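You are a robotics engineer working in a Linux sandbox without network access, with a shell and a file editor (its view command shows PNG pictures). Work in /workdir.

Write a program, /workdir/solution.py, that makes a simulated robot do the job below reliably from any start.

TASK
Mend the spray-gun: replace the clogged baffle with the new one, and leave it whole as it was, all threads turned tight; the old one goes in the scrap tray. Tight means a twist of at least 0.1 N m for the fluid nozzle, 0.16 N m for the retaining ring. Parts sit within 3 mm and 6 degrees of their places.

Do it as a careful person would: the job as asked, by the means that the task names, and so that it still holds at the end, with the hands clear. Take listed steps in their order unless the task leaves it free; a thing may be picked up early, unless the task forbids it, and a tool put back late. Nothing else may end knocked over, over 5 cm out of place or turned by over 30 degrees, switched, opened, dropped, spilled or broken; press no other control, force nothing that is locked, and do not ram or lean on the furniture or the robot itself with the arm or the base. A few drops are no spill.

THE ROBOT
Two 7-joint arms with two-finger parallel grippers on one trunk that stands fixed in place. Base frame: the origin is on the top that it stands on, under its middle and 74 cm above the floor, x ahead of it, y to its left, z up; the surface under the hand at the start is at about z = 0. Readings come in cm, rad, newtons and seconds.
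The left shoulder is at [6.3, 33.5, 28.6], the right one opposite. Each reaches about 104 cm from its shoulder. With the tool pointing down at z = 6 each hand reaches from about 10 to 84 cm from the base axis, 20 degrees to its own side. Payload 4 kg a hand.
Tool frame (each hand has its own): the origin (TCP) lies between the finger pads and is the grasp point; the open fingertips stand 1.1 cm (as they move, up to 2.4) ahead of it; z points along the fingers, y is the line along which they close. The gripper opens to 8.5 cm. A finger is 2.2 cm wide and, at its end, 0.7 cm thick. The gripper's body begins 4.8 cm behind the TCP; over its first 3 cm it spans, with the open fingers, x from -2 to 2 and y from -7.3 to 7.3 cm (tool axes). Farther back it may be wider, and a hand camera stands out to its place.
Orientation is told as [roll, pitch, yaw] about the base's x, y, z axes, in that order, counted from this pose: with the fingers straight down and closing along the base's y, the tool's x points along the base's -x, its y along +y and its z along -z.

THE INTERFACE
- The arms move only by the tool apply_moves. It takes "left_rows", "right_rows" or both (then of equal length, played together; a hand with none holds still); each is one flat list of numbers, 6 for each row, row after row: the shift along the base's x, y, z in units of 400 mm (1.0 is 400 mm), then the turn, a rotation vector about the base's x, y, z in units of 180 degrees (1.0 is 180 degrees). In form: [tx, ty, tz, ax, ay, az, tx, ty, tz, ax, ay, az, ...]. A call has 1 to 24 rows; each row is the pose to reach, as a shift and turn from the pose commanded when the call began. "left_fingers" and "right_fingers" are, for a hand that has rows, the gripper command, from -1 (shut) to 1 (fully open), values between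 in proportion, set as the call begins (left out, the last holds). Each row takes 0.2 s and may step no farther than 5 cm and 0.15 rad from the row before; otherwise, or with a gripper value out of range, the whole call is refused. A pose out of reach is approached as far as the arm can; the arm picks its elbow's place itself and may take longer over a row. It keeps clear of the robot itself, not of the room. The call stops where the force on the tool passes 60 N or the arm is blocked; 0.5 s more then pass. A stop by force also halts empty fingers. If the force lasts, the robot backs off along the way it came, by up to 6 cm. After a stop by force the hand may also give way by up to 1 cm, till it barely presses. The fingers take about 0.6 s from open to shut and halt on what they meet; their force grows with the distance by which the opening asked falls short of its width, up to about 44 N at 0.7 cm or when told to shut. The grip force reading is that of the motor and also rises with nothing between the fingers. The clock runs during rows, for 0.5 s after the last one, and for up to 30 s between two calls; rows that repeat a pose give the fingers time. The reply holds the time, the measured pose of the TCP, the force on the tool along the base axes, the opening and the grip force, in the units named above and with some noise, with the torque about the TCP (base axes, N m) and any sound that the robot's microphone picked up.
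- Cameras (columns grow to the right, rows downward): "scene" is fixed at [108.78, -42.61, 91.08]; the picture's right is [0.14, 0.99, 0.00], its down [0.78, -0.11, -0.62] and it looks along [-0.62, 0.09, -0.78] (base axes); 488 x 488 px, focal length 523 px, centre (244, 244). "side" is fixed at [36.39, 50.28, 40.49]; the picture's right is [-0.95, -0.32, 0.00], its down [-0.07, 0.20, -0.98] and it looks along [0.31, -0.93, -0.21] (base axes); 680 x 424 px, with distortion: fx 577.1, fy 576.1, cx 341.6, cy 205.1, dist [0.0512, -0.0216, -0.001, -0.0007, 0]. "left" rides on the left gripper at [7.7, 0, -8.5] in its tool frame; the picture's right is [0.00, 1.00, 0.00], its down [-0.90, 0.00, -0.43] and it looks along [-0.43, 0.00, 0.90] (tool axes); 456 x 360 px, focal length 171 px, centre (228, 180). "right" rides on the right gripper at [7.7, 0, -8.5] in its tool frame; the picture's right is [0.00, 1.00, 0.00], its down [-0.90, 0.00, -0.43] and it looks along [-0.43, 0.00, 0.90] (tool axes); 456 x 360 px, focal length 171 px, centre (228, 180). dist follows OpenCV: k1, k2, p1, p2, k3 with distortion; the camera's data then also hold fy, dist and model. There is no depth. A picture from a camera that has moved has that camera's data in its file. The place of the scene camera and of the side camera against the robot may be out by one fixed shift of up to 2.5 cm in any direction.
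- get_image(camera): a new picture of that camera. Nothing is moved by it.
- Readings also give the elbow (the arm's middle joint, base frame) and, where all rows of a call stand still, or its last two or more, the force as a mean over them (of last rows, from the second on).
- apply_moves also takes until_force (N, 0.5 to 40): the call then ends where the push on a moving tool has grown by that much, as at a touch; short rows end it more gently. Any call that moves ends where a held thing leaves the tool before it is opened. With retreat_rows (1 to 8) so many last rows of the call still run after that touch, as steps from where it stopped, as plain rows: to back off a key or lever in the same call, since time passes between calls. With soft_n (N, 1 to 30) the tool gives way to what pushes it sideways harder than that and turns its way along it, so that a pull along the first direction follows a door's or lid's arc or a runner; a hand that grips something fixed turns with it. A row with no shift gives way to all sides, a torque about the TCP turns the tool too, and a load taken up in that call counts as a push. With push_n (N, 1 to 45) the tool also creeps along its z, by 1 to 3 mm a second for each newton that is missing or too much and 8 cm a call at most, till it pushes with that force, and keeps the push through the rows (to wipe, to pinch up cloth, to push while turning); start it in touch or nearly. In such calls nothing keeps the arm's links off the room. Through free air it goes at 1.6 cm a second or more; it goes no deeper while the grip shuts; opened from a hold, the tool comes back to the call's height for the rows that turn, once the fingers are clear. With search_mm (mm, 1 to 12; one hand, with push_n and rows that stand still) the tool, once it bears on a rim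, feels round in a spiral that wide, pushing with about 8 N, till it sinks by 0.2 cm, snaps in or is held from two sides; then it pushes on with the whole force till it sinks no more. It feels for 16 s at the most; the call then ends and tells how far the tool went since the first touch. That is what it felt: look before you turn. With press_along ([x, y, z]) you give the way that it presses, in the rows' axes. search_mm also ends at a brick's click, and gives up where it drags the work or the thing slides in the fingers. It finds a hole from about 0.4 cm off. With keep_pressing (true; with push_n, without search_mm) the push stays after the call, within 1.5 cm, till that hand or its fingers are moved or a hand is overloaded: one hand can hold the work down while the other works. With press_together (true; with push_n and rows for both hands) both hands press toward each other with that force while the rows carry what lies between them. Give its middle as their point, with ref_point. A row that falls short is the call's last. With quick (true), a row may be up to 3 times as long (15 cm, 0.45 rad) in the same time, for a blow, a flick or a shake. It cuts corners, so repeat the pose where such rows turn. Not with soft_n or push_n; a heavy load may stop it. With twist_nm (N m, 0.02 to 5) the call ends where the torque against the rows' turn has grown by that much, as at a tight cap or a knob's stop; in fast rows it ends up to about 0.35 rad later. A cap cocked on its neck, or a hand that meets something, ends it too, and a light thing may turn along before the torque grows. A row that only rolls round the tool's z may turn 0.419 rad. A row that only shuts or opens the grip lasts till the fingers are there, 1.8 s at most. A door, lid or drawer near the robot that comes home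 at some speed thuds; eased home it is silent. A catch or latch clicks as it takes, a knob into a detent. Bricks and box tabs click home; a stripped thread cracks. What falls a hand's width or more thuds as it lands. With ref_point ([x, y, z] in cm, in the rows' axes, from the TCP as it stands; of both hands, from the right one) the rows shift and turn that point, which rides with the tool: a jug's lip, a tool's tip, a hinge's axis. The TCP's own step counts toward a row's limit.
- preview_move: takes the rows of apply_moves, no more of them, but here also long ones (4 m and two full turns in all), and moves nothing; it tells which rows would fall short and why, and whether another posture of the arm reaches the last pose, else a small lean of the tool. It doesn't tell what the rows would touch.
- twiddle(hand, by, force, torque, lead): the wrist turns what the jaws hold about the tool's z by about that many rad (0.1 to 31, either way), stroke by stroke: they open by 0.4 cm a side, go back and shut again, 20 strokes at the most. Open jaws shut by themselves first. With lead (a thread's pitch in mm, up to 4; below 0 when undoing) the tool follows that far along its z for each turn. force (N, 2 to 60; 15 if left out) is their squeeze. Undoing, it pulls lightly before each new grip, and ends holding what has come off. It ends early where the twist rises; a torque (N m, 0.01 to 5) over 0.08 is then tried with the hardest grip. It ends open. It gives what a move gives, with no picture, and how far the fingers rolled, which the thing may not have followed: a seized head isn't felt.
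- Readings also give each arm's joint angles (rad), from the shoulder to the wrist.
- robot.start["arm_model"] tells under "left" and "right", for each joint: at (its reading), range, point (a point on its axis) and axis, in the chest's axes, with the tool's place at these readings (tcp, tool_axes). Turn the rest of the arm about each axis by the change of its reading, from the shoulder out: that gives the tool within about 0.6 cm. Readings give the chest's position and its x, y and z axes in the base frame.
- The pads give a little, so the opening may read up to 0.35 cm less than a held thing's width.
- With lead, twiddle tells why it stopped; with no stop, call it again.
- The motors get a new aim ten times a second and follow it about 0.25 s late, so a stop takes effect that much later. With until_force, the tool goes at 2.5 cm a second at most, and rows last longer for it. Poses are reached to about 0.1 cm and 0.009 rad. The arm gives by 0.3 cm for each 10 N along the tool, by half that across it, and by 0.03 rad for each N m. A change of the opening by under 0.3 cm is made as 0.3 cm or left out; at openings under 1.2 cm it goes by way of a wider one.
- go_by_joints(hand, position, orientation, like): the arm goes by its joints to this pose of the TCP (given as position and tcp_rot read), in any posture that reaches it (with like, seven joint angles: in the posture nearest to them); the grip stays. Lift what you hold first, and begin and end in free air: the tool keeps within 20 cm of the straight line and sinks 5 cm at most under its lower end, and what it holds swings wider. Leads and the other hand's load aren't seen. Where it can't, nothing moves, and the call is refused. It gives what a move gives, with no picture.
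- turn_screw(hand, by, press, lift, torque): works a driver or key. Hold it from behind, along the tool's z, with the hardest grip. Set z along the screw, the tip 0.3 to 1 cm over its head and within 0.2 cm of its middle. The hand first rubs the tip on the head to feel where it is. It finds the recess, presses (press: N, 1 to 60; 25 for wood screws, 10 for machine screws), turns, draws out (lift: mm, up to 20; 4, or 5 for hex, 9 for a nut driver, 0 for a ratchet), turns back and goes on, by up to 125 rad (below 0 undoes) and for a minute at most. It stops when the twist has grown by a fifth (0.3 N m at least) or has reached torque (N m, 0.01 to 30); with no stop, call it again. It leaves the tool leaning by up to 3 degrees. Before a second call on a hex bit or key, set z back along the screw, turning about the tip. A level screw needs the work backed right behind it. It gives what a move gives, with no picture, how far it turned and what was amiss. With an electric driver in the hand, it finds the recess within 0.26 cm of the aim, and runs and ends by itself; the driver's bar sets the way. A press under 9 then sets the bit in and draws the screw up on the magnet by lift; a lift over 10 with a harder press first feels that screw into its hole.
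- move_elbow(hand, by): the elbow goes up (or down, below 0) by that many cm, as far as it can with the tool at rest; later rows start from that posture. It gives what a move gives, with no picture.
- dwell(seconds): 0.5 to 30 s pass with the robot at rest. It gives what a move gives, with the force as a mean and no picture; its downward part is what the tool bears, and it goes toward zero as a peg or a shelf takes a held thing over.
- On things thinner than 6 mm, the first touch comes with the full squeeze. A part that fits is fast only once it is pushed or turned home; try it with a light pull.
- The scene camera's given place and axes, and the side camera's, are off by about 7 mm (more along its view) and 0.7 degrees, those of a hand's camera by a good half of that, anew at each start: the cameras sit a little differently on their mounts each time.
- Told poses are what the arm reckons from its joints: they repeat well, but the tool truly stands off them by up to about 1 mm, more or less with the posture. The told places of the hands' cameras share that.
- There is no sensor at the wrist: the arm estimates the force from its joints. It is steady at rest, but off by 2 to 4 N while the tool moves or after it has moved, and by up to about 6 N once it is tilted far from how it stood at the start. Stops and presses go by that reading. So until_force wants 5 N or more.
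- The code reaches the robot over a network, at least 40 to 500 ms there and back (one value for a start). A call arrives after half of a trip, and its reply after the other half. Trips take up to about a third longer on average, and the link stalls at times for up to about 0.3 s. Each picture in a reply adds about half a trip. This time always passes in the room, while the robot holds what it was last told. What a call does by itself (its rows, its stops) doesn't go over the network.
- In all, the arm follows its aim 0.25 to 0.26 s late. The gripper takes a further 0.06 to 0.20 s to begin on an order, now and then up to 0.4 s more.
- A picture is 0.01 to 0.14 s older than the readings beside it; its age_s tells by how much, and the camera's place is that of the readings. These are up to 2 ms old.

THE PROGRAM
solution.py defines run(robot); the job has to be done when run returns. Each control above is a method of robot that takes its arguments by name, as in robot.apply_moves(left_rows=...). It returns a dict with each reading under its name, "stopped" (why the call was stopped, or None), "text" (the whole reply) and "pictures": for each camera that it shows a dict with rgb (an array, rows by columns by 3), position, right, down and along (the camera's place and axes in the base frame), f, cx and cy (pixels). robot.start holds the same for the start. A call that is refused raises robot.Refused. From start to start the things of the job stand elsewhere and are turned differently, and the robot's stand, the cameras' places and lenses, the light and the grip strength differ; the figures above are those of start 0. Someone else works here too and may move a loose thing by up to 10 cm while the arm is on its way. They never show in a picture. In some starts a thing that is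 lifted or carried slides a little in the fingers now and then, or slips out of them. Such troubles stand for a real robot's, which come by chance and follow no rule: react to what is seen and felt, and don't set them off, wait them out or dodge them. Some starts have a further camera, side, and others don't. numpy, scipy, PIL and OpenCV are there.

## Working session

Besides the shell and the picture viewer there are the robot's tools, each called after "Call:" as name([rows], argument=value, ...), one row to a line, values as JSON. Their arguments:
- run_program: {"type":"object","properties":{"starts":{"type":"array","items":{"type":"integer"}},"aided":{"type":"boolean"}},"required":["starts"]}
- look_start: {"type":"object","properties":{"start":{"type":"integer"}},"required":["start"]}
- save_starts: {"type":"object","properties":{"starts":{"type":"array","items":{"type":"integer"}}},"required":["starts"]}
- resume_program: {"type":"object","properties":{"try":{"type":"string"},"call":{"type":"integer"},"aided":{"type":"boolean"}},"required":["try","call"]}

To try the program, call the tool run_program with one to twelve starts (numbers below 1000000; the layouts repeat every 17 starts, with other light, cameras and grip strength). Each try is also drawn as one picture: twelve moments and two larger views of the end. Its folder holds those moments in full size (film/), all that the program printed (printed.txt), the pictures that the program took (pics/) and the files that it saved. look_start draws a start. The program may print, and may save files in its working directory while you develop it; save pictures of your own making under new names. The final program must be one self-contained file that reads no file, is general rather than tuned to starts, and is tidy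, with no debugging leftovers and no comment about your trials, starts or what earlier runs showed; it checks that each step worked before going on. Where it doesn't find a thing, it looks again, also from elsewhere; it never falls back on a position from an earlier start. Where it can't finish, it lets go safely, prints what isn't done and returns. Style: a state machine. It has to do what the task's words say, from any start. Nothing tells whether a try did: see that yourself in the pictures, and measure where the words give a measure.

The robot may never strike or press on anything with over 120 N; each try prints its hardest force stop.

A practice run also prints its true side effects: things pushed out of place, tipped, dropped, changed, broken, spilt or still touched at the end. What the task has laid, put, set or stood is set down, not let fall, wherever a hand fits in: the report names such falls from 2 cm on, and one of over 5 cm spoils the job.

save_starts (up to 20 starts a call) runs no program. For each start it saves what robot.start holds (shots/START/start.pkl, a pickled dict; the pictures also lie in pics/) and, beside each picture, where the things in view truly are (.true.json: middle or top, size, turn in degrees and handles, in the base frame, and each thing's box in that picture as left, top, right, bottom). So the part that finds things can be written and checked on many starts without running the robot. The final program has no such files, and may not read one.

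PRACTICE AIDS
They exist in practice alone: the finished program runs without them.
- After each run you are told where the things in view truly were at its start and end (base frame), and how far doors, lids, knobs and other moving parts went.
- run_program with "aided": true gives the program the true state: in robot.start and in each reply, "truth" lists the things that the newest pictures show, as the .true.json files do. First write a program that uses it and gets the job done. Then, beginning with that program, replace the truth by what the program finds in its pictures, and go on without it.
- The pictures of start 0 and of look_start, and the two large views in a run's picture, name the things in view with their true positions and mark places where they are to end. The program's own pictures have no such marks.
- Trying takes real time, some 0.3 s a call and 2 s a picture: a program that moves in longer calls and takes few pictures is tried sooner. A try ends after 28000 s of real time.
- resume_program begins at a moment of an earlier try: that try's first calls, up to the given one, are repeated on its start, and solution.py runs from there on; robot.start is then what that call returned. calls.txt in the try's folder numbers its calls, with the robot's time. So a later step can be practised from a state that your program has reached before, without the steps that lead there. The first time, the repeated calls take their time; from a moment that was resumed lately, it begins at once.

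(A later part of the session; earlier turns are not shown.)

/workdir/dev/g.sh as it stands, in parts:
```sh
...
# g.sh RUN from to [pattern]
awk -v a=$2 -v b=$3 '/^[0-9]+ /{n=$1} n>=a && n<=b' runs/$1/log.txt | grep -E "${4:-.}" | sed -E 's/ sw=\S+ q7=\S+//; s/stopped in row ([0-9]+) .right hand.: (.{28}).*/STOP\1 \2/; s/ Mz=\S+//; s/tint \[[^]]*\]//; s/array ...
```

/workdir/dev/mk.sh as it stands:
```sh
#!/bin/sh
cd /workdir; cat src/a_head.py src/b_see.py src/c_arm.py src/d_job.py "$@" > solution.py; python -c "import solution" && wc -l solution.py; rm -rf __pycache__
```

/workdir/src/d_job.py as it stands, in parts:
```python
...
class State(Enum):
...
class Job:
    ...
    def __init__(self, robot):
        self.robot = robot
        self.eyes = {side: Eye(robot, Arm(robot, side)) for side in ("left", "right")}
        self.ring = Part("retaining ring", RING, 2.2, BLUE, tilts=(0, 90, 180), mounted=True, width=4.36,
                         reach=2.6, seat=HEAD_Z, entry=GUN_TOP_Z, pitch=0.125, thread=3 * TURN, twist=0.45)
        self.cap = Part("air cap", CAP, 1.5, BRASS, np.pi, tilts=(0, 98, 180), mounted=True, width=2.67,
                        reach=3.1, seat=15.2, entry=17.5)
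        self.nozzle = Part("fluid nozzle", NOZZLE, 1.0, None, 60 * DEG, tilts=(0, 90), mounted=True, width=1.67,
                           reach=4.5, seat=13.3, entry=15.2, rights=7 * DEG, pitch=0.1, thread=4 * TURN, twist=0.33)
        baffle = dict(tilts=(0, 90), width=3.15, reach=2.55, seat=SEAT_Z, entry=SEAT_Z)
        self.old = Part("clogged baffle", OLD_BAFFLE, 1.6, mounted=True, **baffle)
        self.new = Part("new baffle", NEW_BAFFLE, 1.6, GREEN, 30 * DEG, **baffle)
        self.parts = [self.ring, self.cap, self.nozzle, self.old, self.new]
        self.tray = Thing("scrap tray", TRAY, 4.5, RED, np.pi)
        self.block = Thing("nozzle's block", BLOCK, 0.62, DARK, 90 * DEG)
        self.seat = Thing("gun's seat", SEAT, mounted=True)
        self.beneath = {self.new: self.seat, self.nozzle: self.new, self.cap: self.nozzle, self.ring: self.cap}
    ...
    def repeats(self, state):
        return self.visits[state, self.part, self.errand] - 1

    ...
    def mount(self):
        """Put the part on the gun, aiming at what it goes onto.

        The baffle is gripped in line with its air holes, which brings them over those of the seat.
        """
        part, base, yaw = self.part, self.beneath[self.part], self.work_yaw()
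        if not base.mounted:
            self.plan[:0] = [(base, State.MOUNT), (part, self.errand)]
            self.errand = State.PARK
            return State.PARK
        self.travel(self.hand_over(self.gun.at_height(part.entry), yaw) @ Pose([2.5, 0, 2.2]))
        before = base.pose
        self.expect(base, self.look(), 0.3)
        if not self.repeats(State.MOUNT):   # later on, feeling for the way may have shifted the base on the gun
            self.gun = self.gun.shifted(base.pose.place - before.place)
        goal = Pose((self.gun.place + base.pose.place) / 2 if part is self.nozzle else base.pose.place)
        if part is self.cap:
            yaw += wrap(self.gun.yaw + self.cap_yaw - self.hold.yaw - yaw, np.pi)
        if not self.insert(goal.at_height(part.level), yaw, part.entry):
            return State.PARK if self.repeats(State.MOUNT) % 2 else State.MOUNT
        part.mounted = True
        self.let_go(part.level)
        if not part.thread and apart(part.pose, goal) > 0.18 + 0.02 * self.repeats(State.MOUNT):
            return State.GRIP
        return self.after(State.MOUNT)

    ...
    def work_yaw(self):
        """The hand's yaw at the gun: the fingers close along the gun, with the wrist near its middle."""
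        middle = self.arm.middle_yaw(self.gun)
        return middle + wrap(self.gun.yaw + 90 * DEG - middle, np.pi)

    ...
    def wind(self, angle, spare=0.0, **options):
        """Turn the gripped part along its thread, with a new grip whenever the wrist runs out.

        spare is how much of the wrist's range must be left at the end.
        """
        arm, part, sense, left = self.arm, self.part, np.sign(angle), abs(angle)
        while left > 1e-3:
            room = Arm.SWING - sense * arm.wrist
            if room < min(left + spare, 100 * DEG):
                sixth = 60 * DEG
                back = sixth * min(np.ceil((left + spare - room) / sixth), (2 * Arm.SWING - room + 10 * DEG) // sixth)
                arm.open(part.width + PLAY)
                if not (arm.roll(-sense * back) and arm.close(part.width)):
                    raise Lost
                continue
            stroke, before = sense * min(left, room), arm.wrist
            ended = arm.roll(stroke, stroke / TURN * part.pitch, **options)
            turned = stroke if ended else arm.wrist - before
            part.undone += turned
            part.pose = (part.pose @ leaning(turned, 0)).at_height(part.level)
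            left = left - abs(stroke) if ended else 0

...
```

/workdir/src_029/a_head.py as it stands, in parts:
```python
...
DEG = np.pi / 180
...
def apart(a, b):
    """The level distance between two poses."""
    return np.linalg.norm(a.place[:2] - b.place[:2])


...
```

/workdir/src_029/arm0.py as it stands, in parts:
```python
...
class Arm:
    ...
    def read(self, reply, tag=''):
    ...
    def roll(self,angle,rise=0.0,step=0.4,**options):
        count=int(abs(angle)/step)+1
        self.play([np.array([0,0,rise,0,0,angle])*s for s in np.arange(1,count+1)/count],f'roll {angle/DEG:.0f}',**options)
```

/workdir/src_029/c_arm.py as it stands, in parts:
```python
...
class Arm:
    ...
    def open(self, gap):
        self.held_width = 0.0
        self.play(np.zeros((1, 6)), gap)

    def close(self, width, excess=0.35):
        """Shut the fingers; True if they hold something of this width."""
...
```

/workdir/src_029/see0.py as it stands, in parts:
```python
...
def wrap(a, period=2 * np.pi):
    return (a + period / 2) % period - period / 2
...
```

```bash
cd /workdir; for s in 111 113 115 106 47 51 75 76 77 78; do echo "$s: $(grep HOLES runs/030_start$s/log.txt | awk '{printf "%s/%s/%s ",$2,$4,$6}')"; done; awk '/^[0-9]+ /{n=$1} n>=205 && n<=232' runs/030_start111/log.txt | cut -c1-250 | grep -v "^      H" | sed -E 's/ sw=\S+ q7=\S+//'; grep -h -B1 HOLES runs/030_*/log.txt | grep SIGHT | awk '{print $6}' | sort -n | sed -n '1p;$p'
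```

```text
111: 12.2/12.0/105.0 12.1/12.0/105.0 11.8/12.0/105.0 12.0/12.0/105.0 11.8/11.0/105.0 11.7/11.0/105.0 11.7/11.0/105.0 11.3/11.0/105.0 11.1/11.0/105.0 11.2/11.0/105.0 
113: -11.1/-12.0/110.0 -14.3/-14.0/107.0 -14.6/-15.0/107.0 -14.7/-15.0/107.0 -14.9/-15.0/107.0 14.8/-15.0/107.0 -11.6/-12.0/111.0 -12.2/-12.0/110.0 -12.9/-13.0/110.0 -12.9/-13.0/110.0 
115: 9.2/9.0/104.0 7.1/7.0/102.0 6.3/6.0/101.0 5.7/5.0/100.0 5.0/5.0/100.0 4.5/5.0/100.0 
106: 9.8/10.0/113.0 9.6/9.0/113.0 9.5/9.0/113.0 9.3/9.0/113.0 9.1/9.0/113.0 8.8/9.0/113.0 8.8/9.0/113.0 8.5/8.0/113.0 8.5/8.0/113.0 8.1/8.0/113.0 
47: 10.7/11.0/118.0 5.9/6.0/114.0 3.0/3.0/111.0 
51: -9.8/-10.0/107.0 -11.1/-11.0/105.0 -12.0/-12.0/105.0 -12.3/-12.0/105.0 -12.6/-12.0/105.0 -12.9/-13.0/105.0 -13.0/-13.0/105.0 -13.4/-13.0/105.0 -13.8/-14.0/105.0 -14.1/-14.0/105.0 
75: -0.4/0.0/108.0 
76: -2.6/-3.0/104.0 -4.7/-5.0/102.0 -6.4/-6.0/100.0 -7.9/-8.0/99.0 -9.0/-9.0/98.0 -9.7/-10.0/97.0 -9.9/-10.0/97.0 -10.1/-10.0/97.0 -10.4/-10.0/97.0 -10.6/-10.0/97.0 
77: 0.5/1.0/104.0 
78: 1.5/2.0/110.0 
205 [tighten/wind/roll] t=512.7 d=[ 0.  0. -0.] -4 p=[54.15, -37.08, 17.7] e=[ 0.1 -0.2 91.4] F=[2.0, 1.5, 3.2] Mz=0.45 gap=1.68
206 [tighten/wind/roll] t=513.9 d=[ 0.  0. -0.] -4 p=[54.14, -37.08, 17.69] e=[-0.1 -0.3 88. ] F=[3.0, 2.4, 0.8] Mz=0.19 gap=1.68
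207 [tighten/wind/roll] t=515.0 d=[ 0.  0. -0.] -4 p=[54.15, -37.08, 17.7] e=[ 0.1 -0.3 85.1] F=[1.9, 0.2, 3.3] Mz=0.56 gap=1.72
208 [tighten/wind/roll] t=516.3 d=[ 0.  0. -0.] -4 p=[54.15, -37.08, 17.69] e=[ 0.  -0.2 81. ] F=[3.1, 2.0, 2.9] Mz=0.35 gap=1.72
209 [tighten/wind/roll] t=517.4 d=[ 0.  0. -0.] -4 p=[54.15, -37.09, 17.7] e=[ 0.3 -0.3 77.5] F=[1.7, 0.6, 9.2] Mz=0.4 gap=1.72
210 [tighten/wind/roll] t=518.6 d=[ 0.  0. -0.] -4 p=[54.15, -37.1, 17.7] e=[ 0.1 -0.3 74.1] F=[2.4, 1.4, 2.3] Mz=0.34 gap=1.72
211 [tighten/wind/roll] t=519.8 d=[ 0.  0. -0.] -4 p=[54.14, -37.11, 17.69] e=[ 0.  -0.5 70.7] F=[1.4, 1.4, 2.8] Mz=0.42 gap=1.72
212 [tighten/let_go/open] t=521.1 d=[0. 0. 0.] 0 p=[54.05, -37.21, 17.58] e=[ 0.2 -0.1 69.5] F=[-0.2, -0.5, 1.5] Mz=-0.01 gap=3.28
213 pic 39 right
   SIGHT fluid nozzle True score 1.70 [ 54.18 -37.09  15.39] yaw 167.3 tilt 0 tint [ 0.1   0.26  0.27 -0.09  0.34] true [54.1, -37.1, 15.4] yaw 105.0 tilt 0
== NEXT_STEP fluid nozzle
== ALIGN new baffle
214 [hole_error/travel/move] t=523.2 d=[0.   0.   5.98] 0 p=[54.06, -37.15, 23.57] e=[ 0.1 -0.1 69.5] F=[0.9, -0.5, 1.5] Mz=0.09 gap=3.28
215 elbow sw=-12 [54.09, -37.16, 23.58] 525.1 
216 [hole_error/travel/move] t=530.5 d=[-5.   -4.94 -1.62] 155 p=[49.07, -42.12, 21.97] e=[   0.5    0.1 -134.7] F=[-0.4, 0.0, 1.7] Mz=0.06 gap=4.8
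217 pic 40 right
   SIGHT new baffle True score 1.25 [ 54.15 -37.12  14.7 ] yaw 87.1 tilt 0 tint [ 0.1   0.88 -0.12  0.35 -0.01] true [54.0, -37.2, 14.7] yaw 117.0 tilt 0
   HOLES 12.2 true 12.0 nozzle 105.0
218 [align/move] t=532.9 d=[5.02 4.94 0.  ] 12 p=[54.06, -37.13, 21.84] e=[   0.2   -0.1 -123.1] F=[-0.6, -1.7, 1.7] Mz=0.08 gap=4.8
219 [align/touch] t=538.0 d=[ 0.03  0.   -5.15] 0 p=[54.07, -37.13, 16.74] e=[   0.1   -0.1 -122.6] F=[-0.7, 0.0, 1.8] Mz=0.13 gap=4.8
220 [align/close] t=540.0 d=[0. 0. 0.] 0 p=[54.12, -37.14, 16.83] e=[   0.1    0.  -122.6] F=[-0.3, 0.3, 1.8] Mz=0.13 gap=3.2
221 [align/roll] t=541.2 d=[0. 0. 0.] -12 p=[54.13, -37.12, 16.82] e=[   0.1    0.  -134.6] F=[-0.8, -0.3, 2.1] Mz=0.27 gap=3.12
222 [align/open] t=542.8 d=[0. 0. 0.] 0 p=[54.13, -37.12, 16.82] e=[   0.1    0.  -135.2] F=[-0.6, -0.3, 2.4] Mz=0.07 gap=4.8
== ALIGN new baffle
223 [hole_error/travel/move] t=544.3 d=[0.   0.   6.75] 0 p=[54.11, -37.16, 23.59] e=[   0.1    0.1 -135.2] F=[-0.5, -1.0, 1.2] Mz=0.08 gap=4.8
224 [hole_error/travel/move] t=545.8 d=[-4.97 -4.91 -1.63] 0 p=[49.13, -42.06, 21.95] e=[   0.1    0.1 -135.2] F=[1.2, 0.1, 0.8] Mz=0.12 gap=4.8
225 pic 41 right
   SIGHT new baffle True score 1.20 [ 54.16 -37.1   14.7 ] yaw 86.9 tilt 0 tint [ 0.1   0.89 -0.11  0.35 -0.01] true [54.0, -37.2, 14.7] yaw 117.0 tilt 0
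   HOLES 12.1 true 12.0 nozzle 105.0
226 [align/move] t=548.3 d=[5.02 4.94 0.  ] 12 p=[54.12, -37.05, 21.85] e=[   0.    0. -123.] F=[-0.8, 0.2, 0.9] Mz=-0.01 gap=4.8
227 [align/touch] t=553.5 d=[ 0.01 -0.02 -5.15] -0 p=[54.2, -37.13, 16.72] e=[   0.     0.  -123.1] F=[-0.6, 0.5, 1.5] Mz=0.11 gap=4.8
228 [align/close] t=555.0 d=[0. 0. 0.] 0 p=[54.18, -37.09, 16.79] e=[   0.     0.  -123.1] F=[-2.1, 0.9, 2.1] Mz=0.12 gap=3.2
229 [align/roll] t=556.1 d=[0. 0. 0.] -12 p=[54.13, -37.17, 16.78] e=[  -0.2    0.1 -134.7] F=[-2.0, 1.4, 1.3] Mz=0.22 gap=3.12
230 [align/open] t=557.5 d=[0. 0. 0.] 0 p=[54.22, -37.15, 16.75] e=[  -0.2    0.  -135.1] F=[-1.1, -0.5, 0.9] Mz=0.06 gap=4.8
== ALIGN new baffle
231 [hole_error/travel/move] t=559.0 d=[0.   0.   6.76] -0 p=[54.15, -37.1, 23.58] e=[  -0.2    0.1 -135.1] F=[-0.8, 0.0, 1.0] Mz=0.05 gap=4.8
232 [hole_error/travel/move] t=560.5 d=[-5.02 -4.93 -1.62] 0 p=[49.15, -42.09, 21.89] e=[  -0.2    0.1 -135.1] F=[0.3, 0.2, 0.0] Mz=0.05 gap=4.8
0.91
1.68
```

```bash
cd /workdir && for s in 111 113 115 106 47 51 76 78; do echo "$s: $(awk '/^== TIGHTEN fluid/{on=1} /^== ALIGN/{on=0} on&&/^[0-9]+ \[/{n=$1; who=$2; sub(/.*\//,"",who); match($0,/\] -?[0-9]+ p=/); a=substr($0,RSTART+2,RLENGTH-5); if(who=="roll]"&&a<0) tot+=a} on&&/MOVED new baffle/{printf "%s:%s%s@%d=>%s  ",n,who,a,tot,$(NF-2)} END{print "total",tot}' runs/030_start$s/log.txt)"; done
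```

```text
111: 181:roll]-300@-921=>136.0  183:roll]300@-921=>142.0  185:roll]-300@-1221=>104.0  187:roll]240@-1221=>125.0  189:roll]-189@-1410=>105.0  191:roll]60@-1410=>130.0  194:roll]-4@-1418=>128.0  195:roll]-4@-1422=>126.0  196:roll]-4@-1426=>123.0  197:roll]-4@-1430=>120.0  198:roll]-4@-1434=>118.0  total -1486
113: 186:roll]-300@-1223=>-71.0  189:close]0@-1223=>-73.0  190:roll]-187@-1410=>-86.0  total -1482
115: 194:roll]240@-1221=>-42.0  196:roll]-189@-1410=>-45.0  198:roll]60@-1410=>-35.0  total -1486
106: 177:roll]-261@-621=>-135.0  181:roll]-300@-921=>-167.0  185:roll]-300@-1221=>153.0  189:roll]-189@-1410=>144.0  total -1482
47: 188:roll]-191@-1410=>-64.0  total -1466
51: 197:roll]-191@-1410=>-57.0  199:roll]60@-1410=>-54.0  total -1482
76: total -1490
78: 186:roll]-197@-1410=>112.0  193:roll]-4@-1426=>109.0  194:roll]-4@-1430=>107.0  total -1478
```

```bash
cd /workdir && for s in 111 106 75; do echo $s; awk '/^== TIGHTEN fluid/{on=1} /^== ALIGN/{on=0} on' runs/030_start$s/log.txt | grep -v "^      H" | grep -v " -4 p=" | grep -v "MOVED fluid" | sed -E 's/ sw=\S+ q7=\S+//; s/ t=\S+//; s/ e=\[[^]]*\]//; s/tighten\///; s/ +/ /g' | cut -c1-130 | head -40; done
```

```text
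111
== TIGHTEN fluid nozzle
166 [touch] d=[ 0. 0. -0.2] -0 p=[54.2, -37.08, 18.23] F=[-0.9, -1.3, 5.5] Mz=0.07 gap=1.68
167 [wind/roll] d=[ 0. 0. -0.06] -201 p=[54.26, -37.08, 18.11] F=[1.3, -1.3, 3.3] Mz=0.06 gap=1.64
168 [wind/open] d=[0. 0. 0.] 0 p=[54.18, -37.06, 17.94] F=[-0.3, 0.6, 0.0] Mz=0.06 gap=3.25
169 [wind/roll] d=[0. 0. 0.] 180 p=[54.14, -37.09, 17.89] F=[-1.0, 0.6, -0.1] Mz=0.07 gap=3.25
170 [wind/close] d=[0. 0. 0.] 0 p=[54.16, -37.08, 17.93] F=[0.5, -0.8, 0.6] Mz=0.07 gap=1.64
171 [wind/roll] d=[ 0. 0. -0.04] -159 p=[54.27, -37.03, 17.83] F=[1.6, -1.4, 1.1] Mz=0.06 gap=1.64
172 [comes_off] d=[0. 0. 0.86] -0 p=[54.27, -37.02, 17.83] F=[-0.5, -2.2, 0.6] Mz=0.06 gap=1.64 stopped in row 7 (right hand): the
173 [comes_off] d=[-0.11 -0.08 0. ] 0 p=[54.26, -37.03, 17.83] F=[3.9, 1.1, 0.9] Mz=0.07 gap=1.64
174 [wind/open] d=[0. 0. 0.] 0 p=[54.26, -37.02, 17.83] F=[-0.7, -0.9, 1.0] Mz=0.09 gap=3.25
175 [wind/roll] d=[0. 0. 0.] 240 p=[54.03, -37.16, 17.87] F=[0.6, 0.9, 1.1] Mz=0.06 gap=3.25
176 [wind/close] d=[0. 0. 0.] 0 p=[54.2, -37.13, 17.88] F=[2.2, 0.4, 1.2] Mz=0.02 gap=1.64
177 [wind/roll] d=[ 0. 0. -0.07] -261 p=[54.18, -37.09, 17.73] F=[2.2, -0.2, 0.9] Mz=0.09 gap=1.64
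178 [wind/open] d=[0. 0. 0.] 0 p=[54.11, -37.21, 17.85] F=[-0.5, 0.2, 1.6] Mz=0.1 gap=3.25
179 [wind/roll] d=[0. 0. 0.] 300 p=[54.07, -37.23, 17.81] F=[-1.2, 0.6, 0.2] Mz=0.1 gap=3.25
180 [wind/close] d=[0. 0. 0.] 0 p=[54.13, -37.05, 17.79] F=[0.9, 2.3, 1.1] Mz=0.08 gap=1.64
181 [wind/roll] d=[ 0. 0. -0.08] -300 p=[54.1, -37.13, 17.67] F=[-0.8, -0.7, 1.5] Mz=0.11 gap=1.64
 MOVED new baffle [54.1, -37.1, 14.7] 165.0 -> [54.1, -37.1, 14.7] 136.0 tilt 0
182 [wind/open] d=[0. 0. 0.] 0 p=[54.11, -37.13, 17.66] F=[-0.2, 0.7, 2.1] Mz=0.09 gap=3.25
183 [wind/roll] d=[0. 0. 0.] 300 p=[54.1, -37.23, 17.72] F=[-0.7, -0.5, 0.7] Mz=0.12 gap=3.25
 MOVED new baffle [54.1, -37.1, 14.7] 136.0 -> [54.1, -37.1, 14.7] 142.0 tilt 0
184 [wind/close] d=[0. 0. 0.] 0 p=[54.14, -37.08, 17.77] F=[1.8, 1.3, 2.3] Mz=0.14 gap=1.64
185 [wind/roll] d=[ 0. 0. -0.08] -300 p=[54.12, -37.15, 17.67] F=[1.8, 0.1, 3.0] Mz=0.05 gap=1.64
 MOVED new baffle [54.1, -37.1, 14.7] 142.0 -> [54.1, -37.1, 14.7] 104.0 tilt 0
186 [wind/open] d=[0. 0. 0.] 0 p=[54.07, -37.17, 17.61] F=[0.4, -0.3, 1.9] Mz=0.13 gap=3.25
187 [wind/roll] d=[0. 0. 0.] 240 p=[54.13, -37.22, 17.69] F=[-0.6, -0.4, 1.1] Mz=0.21 gap=3.25
 MOVED new baffle [54.1, -37.1, 14.7] 104.0 -> [54.1, -37.1, 14.7] 125.0 tilt 0
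188 [wind/close] d=[0. 0. 0.] 0 p=[54.18, -37.13, 17.78] F=[0.6, -0.1, 3.3] Mz=0.21 gap=1.64
189 [wind/roll] d=[ 0. 0. -0.05] -189 p=[54.17, -37.1, 17.68] F=[0.6, 1.0, 2.3] Mz=0.1 gap=1.64
 MOVED new baffle [54.2, -37.1, 14.7] 125.0 -> [54.1, -37.1, 14.7] 105.0 tilt 0
190 [wind/open] d=[0. 0. 0.] 0 p=[54.08, -37.17, 17.57] F=[0.0, -0.5, 0.8] Mz=0.14 gap=3.25
191 [wind/roll] d=[0. 0. 0.] 60 p=[54.06, -37.17, 17.55] F=[0.4, 0.3, 2.5] Mz=0.17 gap=3.25
 MOVED new baffle [54.1, -37.1, 14.7] 105.0 -> [54.1, -37.2, 14.7] 130.0 tilt 0
192 [wind/close] d=[0. 0. 0.] 0 p=[54.14, -37.08, 17.71] F=[1.4, 1.8, 3.7] Mz=0.1 gap=1.68
 MOVED new baffle [54.1, -37.2, 14.7] 130.0 -> [54.1, -37.2, 14.7] 128.0 tilt 0
 MOVED new baffle [54.1, -37.2, 14.7] 128.0 -> [54.1, -37.2, 14.7] 126.0 tilt 0
 MOVED new baffle [54.1, -37.2, 14.7] 126.0 -> [54.1, -37.2, 14.7] 123.0 tilt 0
 MOVED new baffle [54.1, -37.2, 14.7] 123.0 -> [54.1, -37.2, 14.7] 120.0 tilt 0
 MOVED new baffle [54.1, -37.2, 14.7] 120.0 -> [54.1, -37.2, 14.7] 118.0 tilt 0
212 [let_go/open] d=[0. 0. 0.] 0 p=[54.05, -37.21, 17.58] F=[-0.2, -0.5, 1.5] Mz=-0.01 gap=3.28
106
== TIGHTEN fluid nozzle
166 [touch] d=[ 0. 0. -0.2] -0 p=[54.16, -37.15, 18.22] F=[-0.9, 0.8, 3.8] Mz=0.3 gap=1.68
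167 [wind/roll] d=[ 0. 0. -0.06] -200 p=[54.14, -37.28, 18.06] F=[-1.2, -1.5, 3.8] Mz=0.23 gap=1.64
168 [wind/open] d=[0. 0. 0.] 0 p=[54.13, -37.13, 17.97] F=[0.7, 1.7, 2.7] Mz=0.18 gap=3.24
169 [wind/roll] d=[0. 0. 0.] 180 p=[54.21, -37.19, 18.01] F=[2.3, -0.4, -0.1] Mz=-0.08 gap=3.24
170 [wind/close] d=[0. 0. 0.] 0 p=[54.14, -37.15, 17.97] F=[0.7, 1.4, 1.0] Mz=0.0 gap=1.64
171 [wind/roll] d=[ 0. 0. -0.04] -160 p=[54.16, -37.19, 17.76] F=[0.7, -2.7, -3.8] Mz=-0.02 gap=1.64
172 [comes_off] d=[0. 0. 0.8] 0 p=[54.17, -37.18, 17.76] F=[-0.4, -2.5, -0.9] Mz=-0.02 gap=1.64 stopped in row 7 (right hand): the
173 [comes_off] d=[-0.02 0.01 0. ] 1 p=[54.17, -37.18, 17.76] F=[1.1, -4.1, -0.6] Mz=-0.05 gap=1.64
174 [wind/open] d=[0. 0. 0.] 0 p=[54.17, -37.16, 17.77] F=[1.8, 1.2, 0.6] Mz=0.03 gap=3.24
175 [wind/roll] d=[0. 0. 0.] 240 p=[54.17, -37.18, 17.78] F=[0.7, 0.3, -0.6] Mz=0.11 gap=3.24
176 [wind/close] d=[0. 0. 0.] 0 p=[54.22, -37.1, 17.75] F=[1.9, 2.2, 0.7] Mz=0.11 gap=1.64
177 [wind/roll] d=[ 0. 0. -0.07] -261 p=[54.13, -37.24, 17.51] F=[1.0, -4.4, -4.3] Mz=0.02 gap=1.64
 MOVED new baffle [54.2, -37.1, 14.7] -77.0 -> [54.2, -37.1, 14.7] -135.0 tilt 0
178 [wind/open] d=[0. 0. 0.] 0 p=[54.14, -37.22, 17.52] F=[1.9, 0.8, 0.9] Mz=-0.07 gap=3.24
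179 [wind/roll] d=[0. 0. 0.] 300 p=[54.24, -37.17, 17.73] F=[0.9, 0.9, -0.2] Mz=0.07 gap=3.24
180 [wind/close] d=[0. 0. 0.] 0 p=[54.16, -37.09, 17.76] F=[0.7, 1.3, 2.3] Mz=-0.03 gap=1.68
181 [wind/roll] d=[ 0. 0. -0.08] -300 p=[54.09, -37.28, 17.52] F=[1.5, -3.4, -3.8] Mz=-0.11 gap=1.64
 MOVED new baffle [54.2, -37.2, 14.7] -135.0 -> [54.2, -37.1, 14.7] -167.0 tilt 0
182 [wind/open] d=[0. 0. 0.] 0 p=[54.1, -37.25, 17.53] F=[2.8, 1.8, 1.7] Mz=-0.11 gap=3.24
183 [wind/roll] d=[0. 0. 0.] 300 p=[54.13, -37.16, 17.57] F=[1.5, -2.2, 0.0] Mz=0.09 gap=3.24
184 [wind/close] d=[0. 0. 0.] 0 p=[54.17, -37.1, 17.79] F=[0.3, -0.2, 3.6] Mz=0.03 gap=1.68
185 [wind/roll] d=[ 0. 0. -0.08] -300 p=[54.07, -37.25, 17.55] F=[-0.3, -5.3, 0.7] Mz=-0.12 gap=1.64
 MOVED new baffle [54.1, -37.1, 14.7] -167.0 -> [54.1, -37.1, 14.7] 153.0 tilt 0
186 [wind/open] d=[0. 0. 0.] 0 p=[54.07, -37.24, 17.55] F=[0.7, -1.0, 2.7] Mz=-0.03 gap=3.24
187 [wind/roll] d=[0. 0. 0.] 240 p=[54.12, -37.2, 17.58] F=[0.2, -0.8, -0.8] Mz=0.03 gap=3.24
188 [wind/close] d=[0. 0. 0.] 0 p=[54.2, -37.13, 17.76] F=[1.0, 1.5, 1.7] Mz=-0.05 gap=1.68
189 [wind/roll] d=[ 0. 0. -0.05] -189 p=[54.13, -37.22, 17.53] F=[-1.6, -2.6, -1.2] Mz=-0.07 gap=1.64
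 MOVED new baffle [54.2, -37.1, 14.7] 155.0 -> [54.1, -37.1, 14.7] 144.0 tilt 0
190 [wind/open] d=[0. 0. 0.] 0 p=[54.13, -37.22, 17.53] F=[0.5, -0.2, -0.1] Mz=-0.07 gap=3.24
191 [wind/roll] d=[0. 0. 0.] 60 p=[54.2, -37.15, 17.57] F=[1.4, 1.9, 0.5] Mz=-0.3 gap=3.24
192 [wind/close] d=[0. 0. 0.] 0 p=[54.18, -37.17, 17.6] F=[1.1, 1.8, 2.8] Mz=-0.26 gap=1.64
211 [let_go/open] d=[0. 0. 0.] 0 p=[54.14, -37.13, 17.44] F=[0.4, 0.6, 1.1] Mz=-0.14 gap=3.24
212 pic 39 right
 SIGHT fluid nozzle True score 1.72 [ 54.17 -37.21 15.39] yaw 171.7 tilt 0 tint [ 0.24 0.49 0.22 -0.05 0.4 ] true [54.2, -37.1, 15
== NEXT_STEP fluid nozzle
75
== TIGHTEN fluid nozzle
166 [touch] d=[ 0. 0. -0.2] -0 p=[54.16, -37.06, 18.24] F=[1.1, -0.3, 3.9] Mz=0.07 gap=1.65
167 [wind/roll] d=[ 0. 0. -0.06] -201 p=[54.0, -37.13, 18.2] F=[-3.2, -0.3, 6.0] Mz=-0.01 gap=1.65
168 [wind/open] d=[0. 0. 0.] 0 p=[53.99, -37.13, 18.19] F=[0.1, 0.6, -0.4] Mz=0.0 gap=3.25
169 [wind/roll] d=[0. 0. 0.] 180 p=[54.16, -37.16, 17.97] F=[-1.5, 0.8, 0.3] Mz=0.04 gap=3.25
170 [wind/close] d=[0. 0. 0.] 0 p=[54.15, -37.11, 17.96] F=[-1.8, 1.2, 0.3] Mz=0.06 gap=1.65
171 [wind/roll] d=[ 0. 0. -0.04] -159 p=[54.06, -37.13, 17.9] F=[-2.5, -3.3, 0.9] Mz=-0.02 gap=1.65
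172 [comes_off] d=[0. 0. 0.92] 0 p=[54.06, -37.13, 17.9] F=[-2.4, -1.0, 1.0] Mz=0.05 gap=1.65 stopped in row 7 (right hand): the f
173 [comes_off] d=[0.06 0.02 0. ] 0 p=[54.08, -37.12, 17.91] F=[-4.6, -2.0, 0.7] Mz=0.07 gap=1.65
174 [wind/open] d=[0. 0. 0.] 0 p=[54.18, -37.01, 17.92] F=[-2.1, -0.5, 0.7] Mz=0.02 gap=3.25
175 [wind/roll] d=[0. 0. 0.] 240 p=[54.18, -37.07, 17.95] F=[-1.8, 1.4, 1.0] Mz=-0.03 gap=3.25
176 [wind/close] d=[0. 0. 0.] 0 p=[54.13, -37.1, 17.94] F=[-4.1, 0.7, 1.5] Mz=-0.01 gap=1.65
177 [wind/roll] d=[ 0. 0. -0.07] -261 p=[54.09, -37.11, 17.89] F=[-6.8, -1.9, 0.0] Mz=0.03 gap=1.65
178 [wind/open] d=[0. 0. 0.] 0 p=[54.12, -37.09, 17.91] F=[-0.3, 0.5, 0.2] Mz=0.06 gap=3.25
179 [wind/roll] d=[0. 0. 0.] 300 p=[54.25, -37.04, 17.86] F=[-1.8, 0.7, 0.1] Mz=-0.03 gap=3.25
180 [wind/close] d=[0. 0. 0.] 0 p=[54.16, -37.12, 17.84] F=[-2.7, -0.4, 0.9] Mz=0.0 gap=1.68
181 [wind/roll] d=[ 0. 0. -0.08] -300 p=[54.12, -37.09, 17.78] F=[-4.9, -0.2, -0.5] Mz=0.08 gap=1.65
182 [wind/open] d=[0. 0. 0.] 0 p=[54.16, -37.09, 17.8] F=[-0.3, 0.5, -0.7] Mz=-0.03 gap=3.25
183 [wind/roll] d=[0. 0. 0.] 300 p=[54.19, -37.04, 17.77] F=[-1.2, 2.0, 1.3] Mz=0.04 gap=3.25
184 [wind/close] d=[0. 0. 0.] 0 p=[54.15, -37.12, 17.84] F=[-1.8, 0.3, 1.5] Mz=0.05 gap=1.65
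185 [wind/roll] d=[ 0. 0. -0.08] -300 p=[54.14, -37.09, 17.77] F=[-7.4, 0.3, 0.4] Mz=0.05 gap=1.65
186 [wind/open] d=[0. 0. 0.] 0 p=[54.15, -37.09, 17.78] F=[-2.0, -0.3, 0.4] Mz=0.02 gap=3.25
187 [wind/roll] d=[0. 0. 0.] 240 p=[54.24, -37.12, 17.71] F=[-2.0, -0.1, 0.0] Mz=0.02 gap=3.25
188 [wind/close] d=[0. 0. 0.] 0 p=[54.15, -37.03, 17.68] F=[-3.9, -0.5, 0.3] Mz=0.01 gap=1.65
189 [wind/roll] d=[ 0. 0. -0.05] -189 p=[54.12, -37.14, 17.65] F=[-3.6, -3.6, 0.5] Mz=0.07 gap=1.65
190 [wind/open] d=[0. 0. 0.] 0 p=[54.13, -37.14, 17.66] F=[-0.8, 0.6, 0.7] Mz=0.1 gap=3.25
191 [wind/roll] d=[0. 0. 0.] 60 p=[54.18, -37.08, 17.66] F=[-1.8, 0.5, -0.8] Mz=-0.03 gap=3.25
192 [wind/close] d=[0. 0. 0.] 0 p=[54.17, -37.13, 17.71] F=[-2.5, 0.4, -0.1] Mz=-0.06 gap=1.68
211 [let_go/open] d=[0. 0. 0.] 0 p=[54.15, -37.07, 17.7] F=[-1.5, -0.2, -0.6] Mz=-0.11 gap=3.27
212 pic 39 right
 SIGHT fluid nozzle True score 1.37 [ 54.13 -37.01 15.39] yaw 170.3 tilt 0 tint [ 0.22 0.46 0.26 -0.05 0.38] true [54.2, -37.1, 15
== NEXT_STEP fluid nozzle
```

```bash
cd /workdir && cp -r src src_030 && cp src_029/*.py src/ && python - <<'EOF'
p='src/d_job.py'; s=open(p).read()
def rep(a,b):
    global s
    assert s.count(a)==1,a
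    s=s.replace(a,b)
rep("reach=4.5, seat=13.3","reach=4.6, seat=13.3")
rep('''                if not (arm.roll(-sense * back) and arm.close(part.width)):''',
    '''                if not (arm.roll(-sense * back, part.level + part.reach - arm.aim.z) and arm.close(part.width)):''')
rep('''        if not self.repeats(State.MOUNT):   # later on''','''        if not repeats:     # later on''')
rep('''        part, base, yaw = self.part, self.beneath[self.part], self.work_yaw()
''','''        part, base, yaw, repeats = self.part, self.beneath[self.part], self.work_yaw(), self.repeats(State.MOUNT)
''')
rep("State.PARK if self.repeats(State.MOUNT) % 2 else","State.PARK if repeats % 2 else")
rep('''        if not part.thread and apart(part.pose, goal) > 0.18 + 0.02 * self.repeats(State.MOUNT):
            return State.GRIP
''','''        if not part.thread and apart(part.pose, goal) > 0.18 + 0.02 * repeats:
            return State.GRIP
        if part is self.new and abs(wrap(part.pose.yaw - self.gun.yaw, part.period)) > (4 + 2 * repeats) * DEG:
            return State.GRIP
''')
open(p,'w').write(s)
p='dev/wrap.py'; s=open(p).read()
s='\n'.join(l for l in s.split('\n') if 'hole_error' not in l)
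open(p,'w').write(s)
EOF
diff src_029/d_job.py src/d_job.py; python dev/smoke.py | tail -1; dev/mk.sh dev/wrap.py; cat dev/tw2.py
```

```text
102c102
<                            reach=4.5, seat=13.3, entry=15.2, rights=7 * DEG, pitch=0.1, thread=4 * TURN, twist=0.33)
---
>                            reach=4.6, seat=13.3, entry=15.2, rights=7 * DEG, pitch=0.1, thread=4 * TURN, twist=0.33)
368c368
<         part, base, yaw = self.part, self.beneath[self.part], self.work_yaw()
---
>         part, base, yaw, repeats = self.part, self.beneath[self.part], self.work_yaw(), self.repeats(State.MOUNT)
376c376
<         if not self.repeats(State.MOUNT):   # later on, feeling for the way may have shifted the base on the gun
---
>         if not repeats:     # later on, feeling for the way may have shifted the base on the gun
382c382
<             return State.PARK if self.repeats(State.MOUNT) % 2 else State.MOUNT
---
>             return State.PARK if repeats % 2 else State.MOUNT
385c385,387
<         if not part.thread and apart(part.pose, goal) > 0.18 + 0.02 * self.repeats(State.MOUNT):
---
>         if not part.thread and apart(part.pose, goal) > 0.18 + 0.02 * repeats:
>             return State.GRIP
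>         if part is self.new and abs(wrap(part.pose.yaw - self.gun.yaw, part.period)) > (4 + 2 * repeats) * DEG:
693c695
<                 if not (arm.roll(-sense * back) and arm.close(part.width)):
---
>                 if not (arm.roll(-sense * back, part.level + part.reach - arm.aim.z) and arm.close(part.width)):
fin0 sur4 | uns28 par43 | par58 | uns73 res96 | scr112 | mou130 | mou146 | tig158 | ali204 | mou214 | mou229 | ali238 | tig245 | ins287 real 41
1480 solution.py
import sys,re,glob,numpy as np
import cv2
def series(pat):
    for f in sorted(glob.glob(f'runs/{pat}_*/log.txt')):
        txt=open(f).read()
        for blk in re.split(r'^== ',txt,flags=re.M):
            if not blk.startswith('TIGHTEN'): continue
            out=[]
            for m in re.finditer(r'^\d+ \[(\S*)\].*\] (-?\d+) p=.*Mz=(\S+) gap=(\S+) (.*)\n(?:      MOVED.*\n)*(?:      H .* yaw (-?\d+) (\S+) at)?',blk,flags=re.M):
                if 'roll' in m[1] and abs(int(m[2]))<6: out.append((float(m[3]),float(m[4]),float(m[7]) if m[7] else np.nan))
                elif 'roll' in m[1] and len(out)<3: out=[]
            if out: yield f[5:-8],blk.split('\n')[0][8:13],np.array(out)
if __name__=='__main__':
    S=list(series(sys.argv[1])); W,H=400,200
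    img=np.full((H*((len(S)+3)//4),W*4,3),255,np.uint8)
    for k,(n,p,a) in enumerate(S):
        t=img[k//4*H:k//4*H+H,k%4*W:k%4*W+W]; x=np.arange(len(a))*8+8
        for v in (0,.33,.66,1): cv2.line(t,(0,int(150-v*130)),(W,int(150-v*130)),(200,200,200))
        for y,c in ((150-a[:,0]*130,(0,0,255)),(150-(a[:,1]-a[0,1])*300,(255,0,0)),(150+np.nan_to_num(((a[:,2]-a[0,2]+180)%360-180))*1.5,(0,160,0))):
            cv2.polylines(t,[np.c_[x,y].astype(np.int32)],False,c,1,cv2.LINE_AA)
        cv2.putText(t,n+' '+p,(4,14),0,.45,(0,0,0)); cv2.rectangle(t,(0,0),(W-1,H-1),(0,0,0))
    cv2.imwrite('view/tw.png',img)
```

Call:
run_program(starts=[111,113,115,106,47,51,102,78], aided=true)

```text
start 111: the program ran to its end; ended at 709 s after 305 calls; force stops 0; side effects: none; picture: runs/031_start111/film.png
truly, at the start (base frame, cm): new baffle middle [59.5, -50.4, 1.7], turned 98.0 degrees; air cap middle [54.1, -37.1, 16.8], turned 135.0 degrees; retaining ring middle [54.1, -37.1, 14.7], turned 135.0 degrees; gun scrap top [67.9, -57.2, 1.6], turned 135.0 degrees
truly, at the end (base frame, cm): new baffle middle [54.2, -37.1, 14.7], turned 164.0 degrees; air cap middle [54.2, -37.2, 16.8], turned 135.0 degrees; retaining ring middle [54.2, -37.1, 14.7], turned 124.0 degrees; clogged baffle middle [68.2, -57.4, 2.1], turned 135.0 degrees; gun scrap top [68.0, -57.2, 1.6], turned 135.0 degrees; clamped spray gun middle [51.3, -34.2, 7.7], turned 135.0 degrees; spray gun work board middle [55.6, -33.6, 1.3], turned 135.0 degrees; leaflet middle [38.0, -61.0, 13.3], turned 141.0 degrees; scrap tray middle [68.0, -57.2, 2.5], turned 135.0 degrees
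Done: the new baffle is in, both threads are tight and the old baffle is in the tray.
fin0 sur4 | uns31 par46 | par63 | uns79 res102 | scr119 | mou137 | mou154 | tig176 | mou230 | mou245 | ali253 | tig260 | ins298 real 1279
{'new baffl': ([54.2, -37.1, 14.7], 164.0, 0), 'fluid noz': ([54.2, -37.1, 15.4], 112.0, 0), 'clogged b': ([68.2, -57.4, 2.1], 135.0, 0)}

start 113: the program ran to its end; ended at 606 s after 318 calls; force stops 0; side effects: none; picture: runs/031_start113/film.png
truly, at the start (base frame, cm): new baffle middle [74.0, -42.3, 1.7], turned -40.0 degrees; air cap middle [54.1, -37.1, 16.8], turned 135.0 degrees; retaining ring middle [54.1, -37.1, 14.7], turned 135.0 degrees; gun scrap top [67.9, -57.2, 1.6], turned 135.0 degrees; leaflet middle [35.8, -60.2, 13.3], turned 145.0 degrees
truly, at the end (base frame, cm): new baffle middle [54.2, -37.0, 14.7], turned -16.0 degrees; air cap middle [54.3, -37.0, 16.8], turned 135.0 degrees; retaining ring middle [54.2, -37.0, 14.7], turned 123.0 degrees; clogged baffle middle [68.1, -57.2, 2.1], turned 135.0 degrees; gun scrap top [67.9, -57.2, 1.6], turned 135.0 degrees; clamped spray gun middle [51.3, -34.1, 7.7], turned 135.0 degrees; spray gun work board middle [55.6, -33.5, 1.3], turned 135.0 degrees; leaflet middle [35.8, -60.2, 13.3], turned 145.0 degrees; scrap tray middle [67.9, -57.2, 2.5], turned 135.0 degrees
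Done: the new baffle is in, both threads are tight and the old baffle is in the tray.
fin0 sur4 | uns31 par46 | par63 | uns78 res101 | scr118 | mou136 mou150 | mou164 | tig177 | mou236 | mou251 | ali259 | tig266 | ins311 real 1167
{'new baffl': ([54.2, -37.0, 14.7], -16.0, 0), 'fluid noz': ([54.2, -37.0, 15.4], 111.0, 0), 'clogged b': ([68.1, -57.2, 2.1], 135.0, 0)}

start 115: the program ran to its end; ended at 623 s after 299 calls; force stops 0; side effects: none; picture: runs/031_start115/film.png
truly, at the start (base frame, cm): new baffle middle [56.1, -48.0, 1.7], turned -136.0 degrees; air cap middle [54.1, -37.1, 16.8], turned 135.0 degrees; retaining ring middle [54.1, -37.1, 14.7], turned 135.0 degrees; gun scrap top [72.7, -48.1, 1.6], turned 151.0 degrees; leaflet middle [37.5, -57.7, 13.3], turned 141.0 degrees; clamped spray gun middle [51.2, -34.2, 7.7], turned 135.0 degrees
truly, at the end (base frame, cm): new baffle middle [54.1, -37.0, 14.7], turned -47.0 degrees; air cap middle [54.1, -37.0, 16.8], turned 134.0 degrees; retaining ring middle [54.1, -37.0, 14.7], turned 124.0 degrees; clogged baffle middle [72.8, -48.1, 2.1], turned 150.0 degrees; gun scrap top [72.7, -48.0, 1.6], turned 151.0 degrees; clamped spray gun middle [51.2, -34.1, 7.7], turned 135.0 degrees; spray gun work board middle [55.5, -33.5, 1.3], turned 135.0 degrees; leaflet middle [37.5, -57.7, 13.3], turned 141.0 degrees; scrap tray middle [72.7, -48.0, 2.5], turned 151.0 degrees
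Done: the new baffle is in, both threads are tight and the old baffle is in the tray.
fin0 sur4 | uns32 par47 | par64 | uns80 res103 | scr120 | mou138 | mou155 | tig168 | mou223 | mou238 | ali246 | tig253 | ins292 real 1128
{'new baffl': ([54.1, -37.0, 14.7], -47.0, 0), 'fluid noz': ([54.1, -37.0, 15.4], 112.0, 0), 'clogged b': ([72.8, -48.1, 2.1], 150.0, 0)}

start 106: the program ran to its end; ended at 654 s after 333 calls; force stops 0; side effects: none; picture: runs/031_start106/film.png
truly, at the start (base frame, cm): new baffle middle [64.4, -45.4, 1.7], turned -156.0 degrees; air cap middle [54.1, -37.1, 16.8], turned 135.0 degrees; retaining ring middle [54.1, -37.1, 14.7], turned 135.0 degrees; gun scrap top [74.1, -51.0, 1.6], turned -143.0 degrees; leaflet middle [36.7, -55.7, 13.3], turned 132.0 degrees; clamped spray gun middle [51.2, -34.2, 7.7], turned 135.0 degrees
truly, at the end (base frame, cm): new baffle middle [54.3, -37.1, 14.7], turned -45.0 degrees; air cap middle [54.4, -37.1, 16.8], turned 134.0 degrees; retaining ring middle [54.3, -37.1, 14.7], turned 123.0 degrees; clogged baffle middle [74.3, -51.1, 2.1], turned -150.0 degrees; gun scrap top [74.2, -51.0, 1.6], turned -143.0 degrees; clamped spray gun middle [51.4, -34.2, 7.7], turned 135.0 degrees; spray gun work board middle [55.6, -33.6, 1.3], turned 135.0 degrees; leaflet middle [36.7, -55.7, 13.3], turned 132.0 degrees; scrap tray middle [74.2, -51.0, 2.5], turned -143.0 degrees
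Done: the new baffle is in, both threads are tight and the old baffle is in the tray.
fin0 sur4 | uns29 par44 | par60 | uns75 res98 | scr115 | mou133 mou147 | mou161 | tig173 | mou229 mou251 | mou265 | ali273 | tig280 | ins326 real 1224
{'new baffl': ([54.3, -37.1, 14.7], -45.0, 0), 'fluid noz': ([54.3, -37.1, 15.4], 107.0, 0), 'clogged b': ([74.3, -51.1, 2.1], -150.0, 0)}

start 47: the program ran to its end; ended at 697 s after 316 calls; force stops 0; side effects: none; picture: runs/031_start47/film.png
truly, at the start (base frame, cm): new baffle middle [56.1, -48.0, 1.7], turned -136.0 degrees; air cap middle [54.1, -37.1, 16.8], turned 135.0 degrees; retaining ring middle [54.1, -37.1, 14.7], turned 135.0 degrees; gun scrap top [72.7, -48.1, 1.6], turned 151.0 degrees; leaflet middle [37.5, -57.7, 13.3], turned 141.0 degrees; clamped spray gun middle [51.2, -34.2, 7.7], turned 135.0 degrees
truly, at the end (base frame, cm): new baffle middle [54.0, -37.2, 14.7], turned -46.0 degrees; air cap middle [54.0, -37.2, 16.8], turned 134.0 degrees; retaining ring middle [54.1, -37.2, 14.7], turned 123.0 degrees; clogged baffle middle [72.9, -48.1, 2.1], turned 150.0 degrees; gun scrap top [72.7, -48.1, 1.6], turned 151.0 degrees; clamped spray gun middle [51.2, -34.3, 7.7], turned 135.0 degrees; spray gun work board middle [55.5, -33.6, 1.3], turned 135.0 degrees; leaflet middle [37.5, -57.7, 13.3], turned 141.0 degrees; scrap tray middle [72.7, -48.1, 2.5], turned 151.0 degrees
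Done: the new baffle is in, both threads are tight and the old baffle is in the tray.
fin0 sur4 | uns30 par45 | par61 sea63 par79 | uns95 res118 | scr135 | mou153 | mou169 | tig184 | mou240 | mou255 | ali263 | tig270 | ins309 real 1235
{'new baffl': ([54.0, -37.2, 14.7], -46.0, 0), 'fluid noz': ([54.1, -37.2, 15.4], 108.0, 0), 'clogged b': ([72.9, -48.1, 2.1], 150.0, 0)}

start 51: the program ran to its end; ended at 612 s after 305 calls; force stops 0; side effects: none; picture: runs/031_start51/film.png
truly, at the start (base frame, cm): new baffle middle [66.9, -32.8, 1.7], turned -32.0 degrees; air cap middle [54.1, -37.1, 16.8], turned 135.0 degrees; retaining ring middle [54.1, -37.1, 14.7], turned 135.0 degrees; gun scrap top [70.3, -51.6, 1.6], turned 164.0 degrees; leaflet middle [41.7, -63.9, 13.3], turned 135.0 degrees; clamped spray gun middle [51.2, -34.2, 7.7], turned 135.0 degrees; spray gun work board middle [55.5, -33.6, 1.3], turned 135.0 degrees
truly, at the end (base frame, cm): new baffle middle [54.1, -37.1, 14.7], turned -46.0 degrees; air cap middle [54.2, -37.0, 16.8], turned 133.0 degrees; retaining ring middle [54.2, -37.1, 14.7], turned 123.0 degrees; clogged baffle middle [70.5, -51.5, 2.1], turned -178.0 degrees; gun scrap top [70.3, -51.6, 1.6], turned 164.0 degrees; clamped spray gun middle [51.3, -34.1, 7.7], turned 135.0 degrees; spray gun work board middle [55.6, -33.5, 1.3], turned 135.0 degrees; scrap tray middle [70.3, -51.6, 2.5], turned 164.0 degrees; leaflet middle [41.7, -63.9, 13.3], turned 135.0 degrees
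Done: the new baffle is in, both threads are tight and the old baffle is in the tray.
fin0 sur4 | uns29 par44 | par60 | uns75 res98 | scr115 | mou134 | mou150 | tig172 | mou229 | mou244 | ali252 | tig259 | ins298 real 1119
{'new baffl': ([54.1, -37.1, 14.7], -46.0, 0), 'fluid noz': ([54.2, -37.1, 15.4], 105.0, 0), 'clogged b': ([70.5, -51.5, 2.1], -178.0, 0)}

start 102: the program ran to its end; ended at 679 s after 296 calls; force stops 0; side effects: none; picture: runs/031_start102/film.png
truly, at the start (base frame, cm): new baffle middle [66.9, -32.8, 1.7], turned -32.0 degrees; air cap middle [54.1, -37.1, 16.8], turned 135.0 degrees; retaining ring middle [54.1, -37.1, 14.7], turned 135.0 degrees; gun scrap top [70.3, -51.6, 1.6], turned 164.0 degrees; leaflet middle [41.7, -63.9, 13.3], turned 135.0 degrees
truly, at the end (base frame, cm): new baffle middle [54.0, -37.2, 14.7], turned -46.0 degrees; air cap middle [53.9, -37.1, 16.8], turned 133.0 degrees; retaining ring middle [54.0, -37.1, 14.7], turned 123.0 degrees; clogged baffle middle [70.5, -51.5, 2.1], turned 165.0 degrees; gun scrap top [70.3, -51.6, 1.6], turned 164.0 degrees; clamped spray gun middle [51.1, -34.2, 7.7], turned 135.0 degrees; spray gun work board middle [55.5, -33.6, 1.3], turned 135.0 degrees; scrap tray middle [70.3, -51.6, 2.5], turned 164.0 degrees; leaflet middle [41.7, -63.9, 13.3], turned 135.0 degrees
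Done: the new baffle is in, both threads are tight and the old baffle is in the tray.
fin0 sur4 | uns32 par47 | par63 | uns79 res102 | scr119 | mou137 | mou153 | tig166 | mou223 | mou238 | ali246 | tig253 | ins289 real 1221
{'new baffl': ([54.0, -37.2, 14.7], -46.0, 0), 'fluid noz': ([54.0, -37.1, 15.4], 105.0, 0), 'clogged b': ([70.5, -51.5, 2.1], 165.0, 0)}

start 78: the program ran to its end; ended at 578 s after 300 calls; force stops 0; side effects: none; picture: runs/031_start78/film.png
truly, at the start (base frame, cm): new baffle middle [58.8, -39.2, 1.7], turned 67.0 degrees; air cap middle [50.6, -33.6, 16.8], turned 135.0 degrees; retaining ring middle [50.6, -33.6, 14.7], turned 135.0 degrees; gun scrap top [71.6, -45.2, 1.6], turned -104.0 degrees; leaflet middle [38.0, -62.9, 13.3], turned 151.0 degrees; clamped spray gun middle [47.7, -30.7, 7.7], turned 135.0 degrees; spray gun work board middle [52.0, -30.0, 1.3], turned 135.0 degrees
truly, at the end (base frame, cm): new baffle middle [50.6, -33.6, 14.7], turned 134.0 degrees; air cap middle [50.6, -33.7, 16.8], turned 134.0 degrees; retaining ring middle [50.6, -33.6, 14.7], turned 121.0 degrees; clogged baffle middle [72.1, -45.2, 2.1], turned 75.0 degrees; gun scrap top [71.7, -45.2, 1.6], turned -104.0 degrees; clamped spray gun middle [47.7, -30.7, 7.7], turned 135.0 degrees; spray gun work board middle [52.0, -30.0, 1.3], turned 135.0 degrees; scrap tray middle [71.7, -45.2, 2.5], turned -104.0 degrees; leaflet middle [38.0, -62.9, 13.3], turned 151.0 degrees
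Done: the new baffle is in, both threads are tight and the old baffle is in the tray.
fin0 sur4 | uns30 par45 | par62 | uns77 res100 | scr117 | mou135 | mou151 | tig164 | mou217 | mou232 | ali239 | tig247 | ins293 real 1089
{'new baffl': ([50.6, -33.6, 14.7], 134.0, 0), 'fluid noz': ([50.6, -33.6, 15.4], 113.0, 0), 'clogged b': ([72.1, -45.2, 2.1], 75.0, 0)}
```

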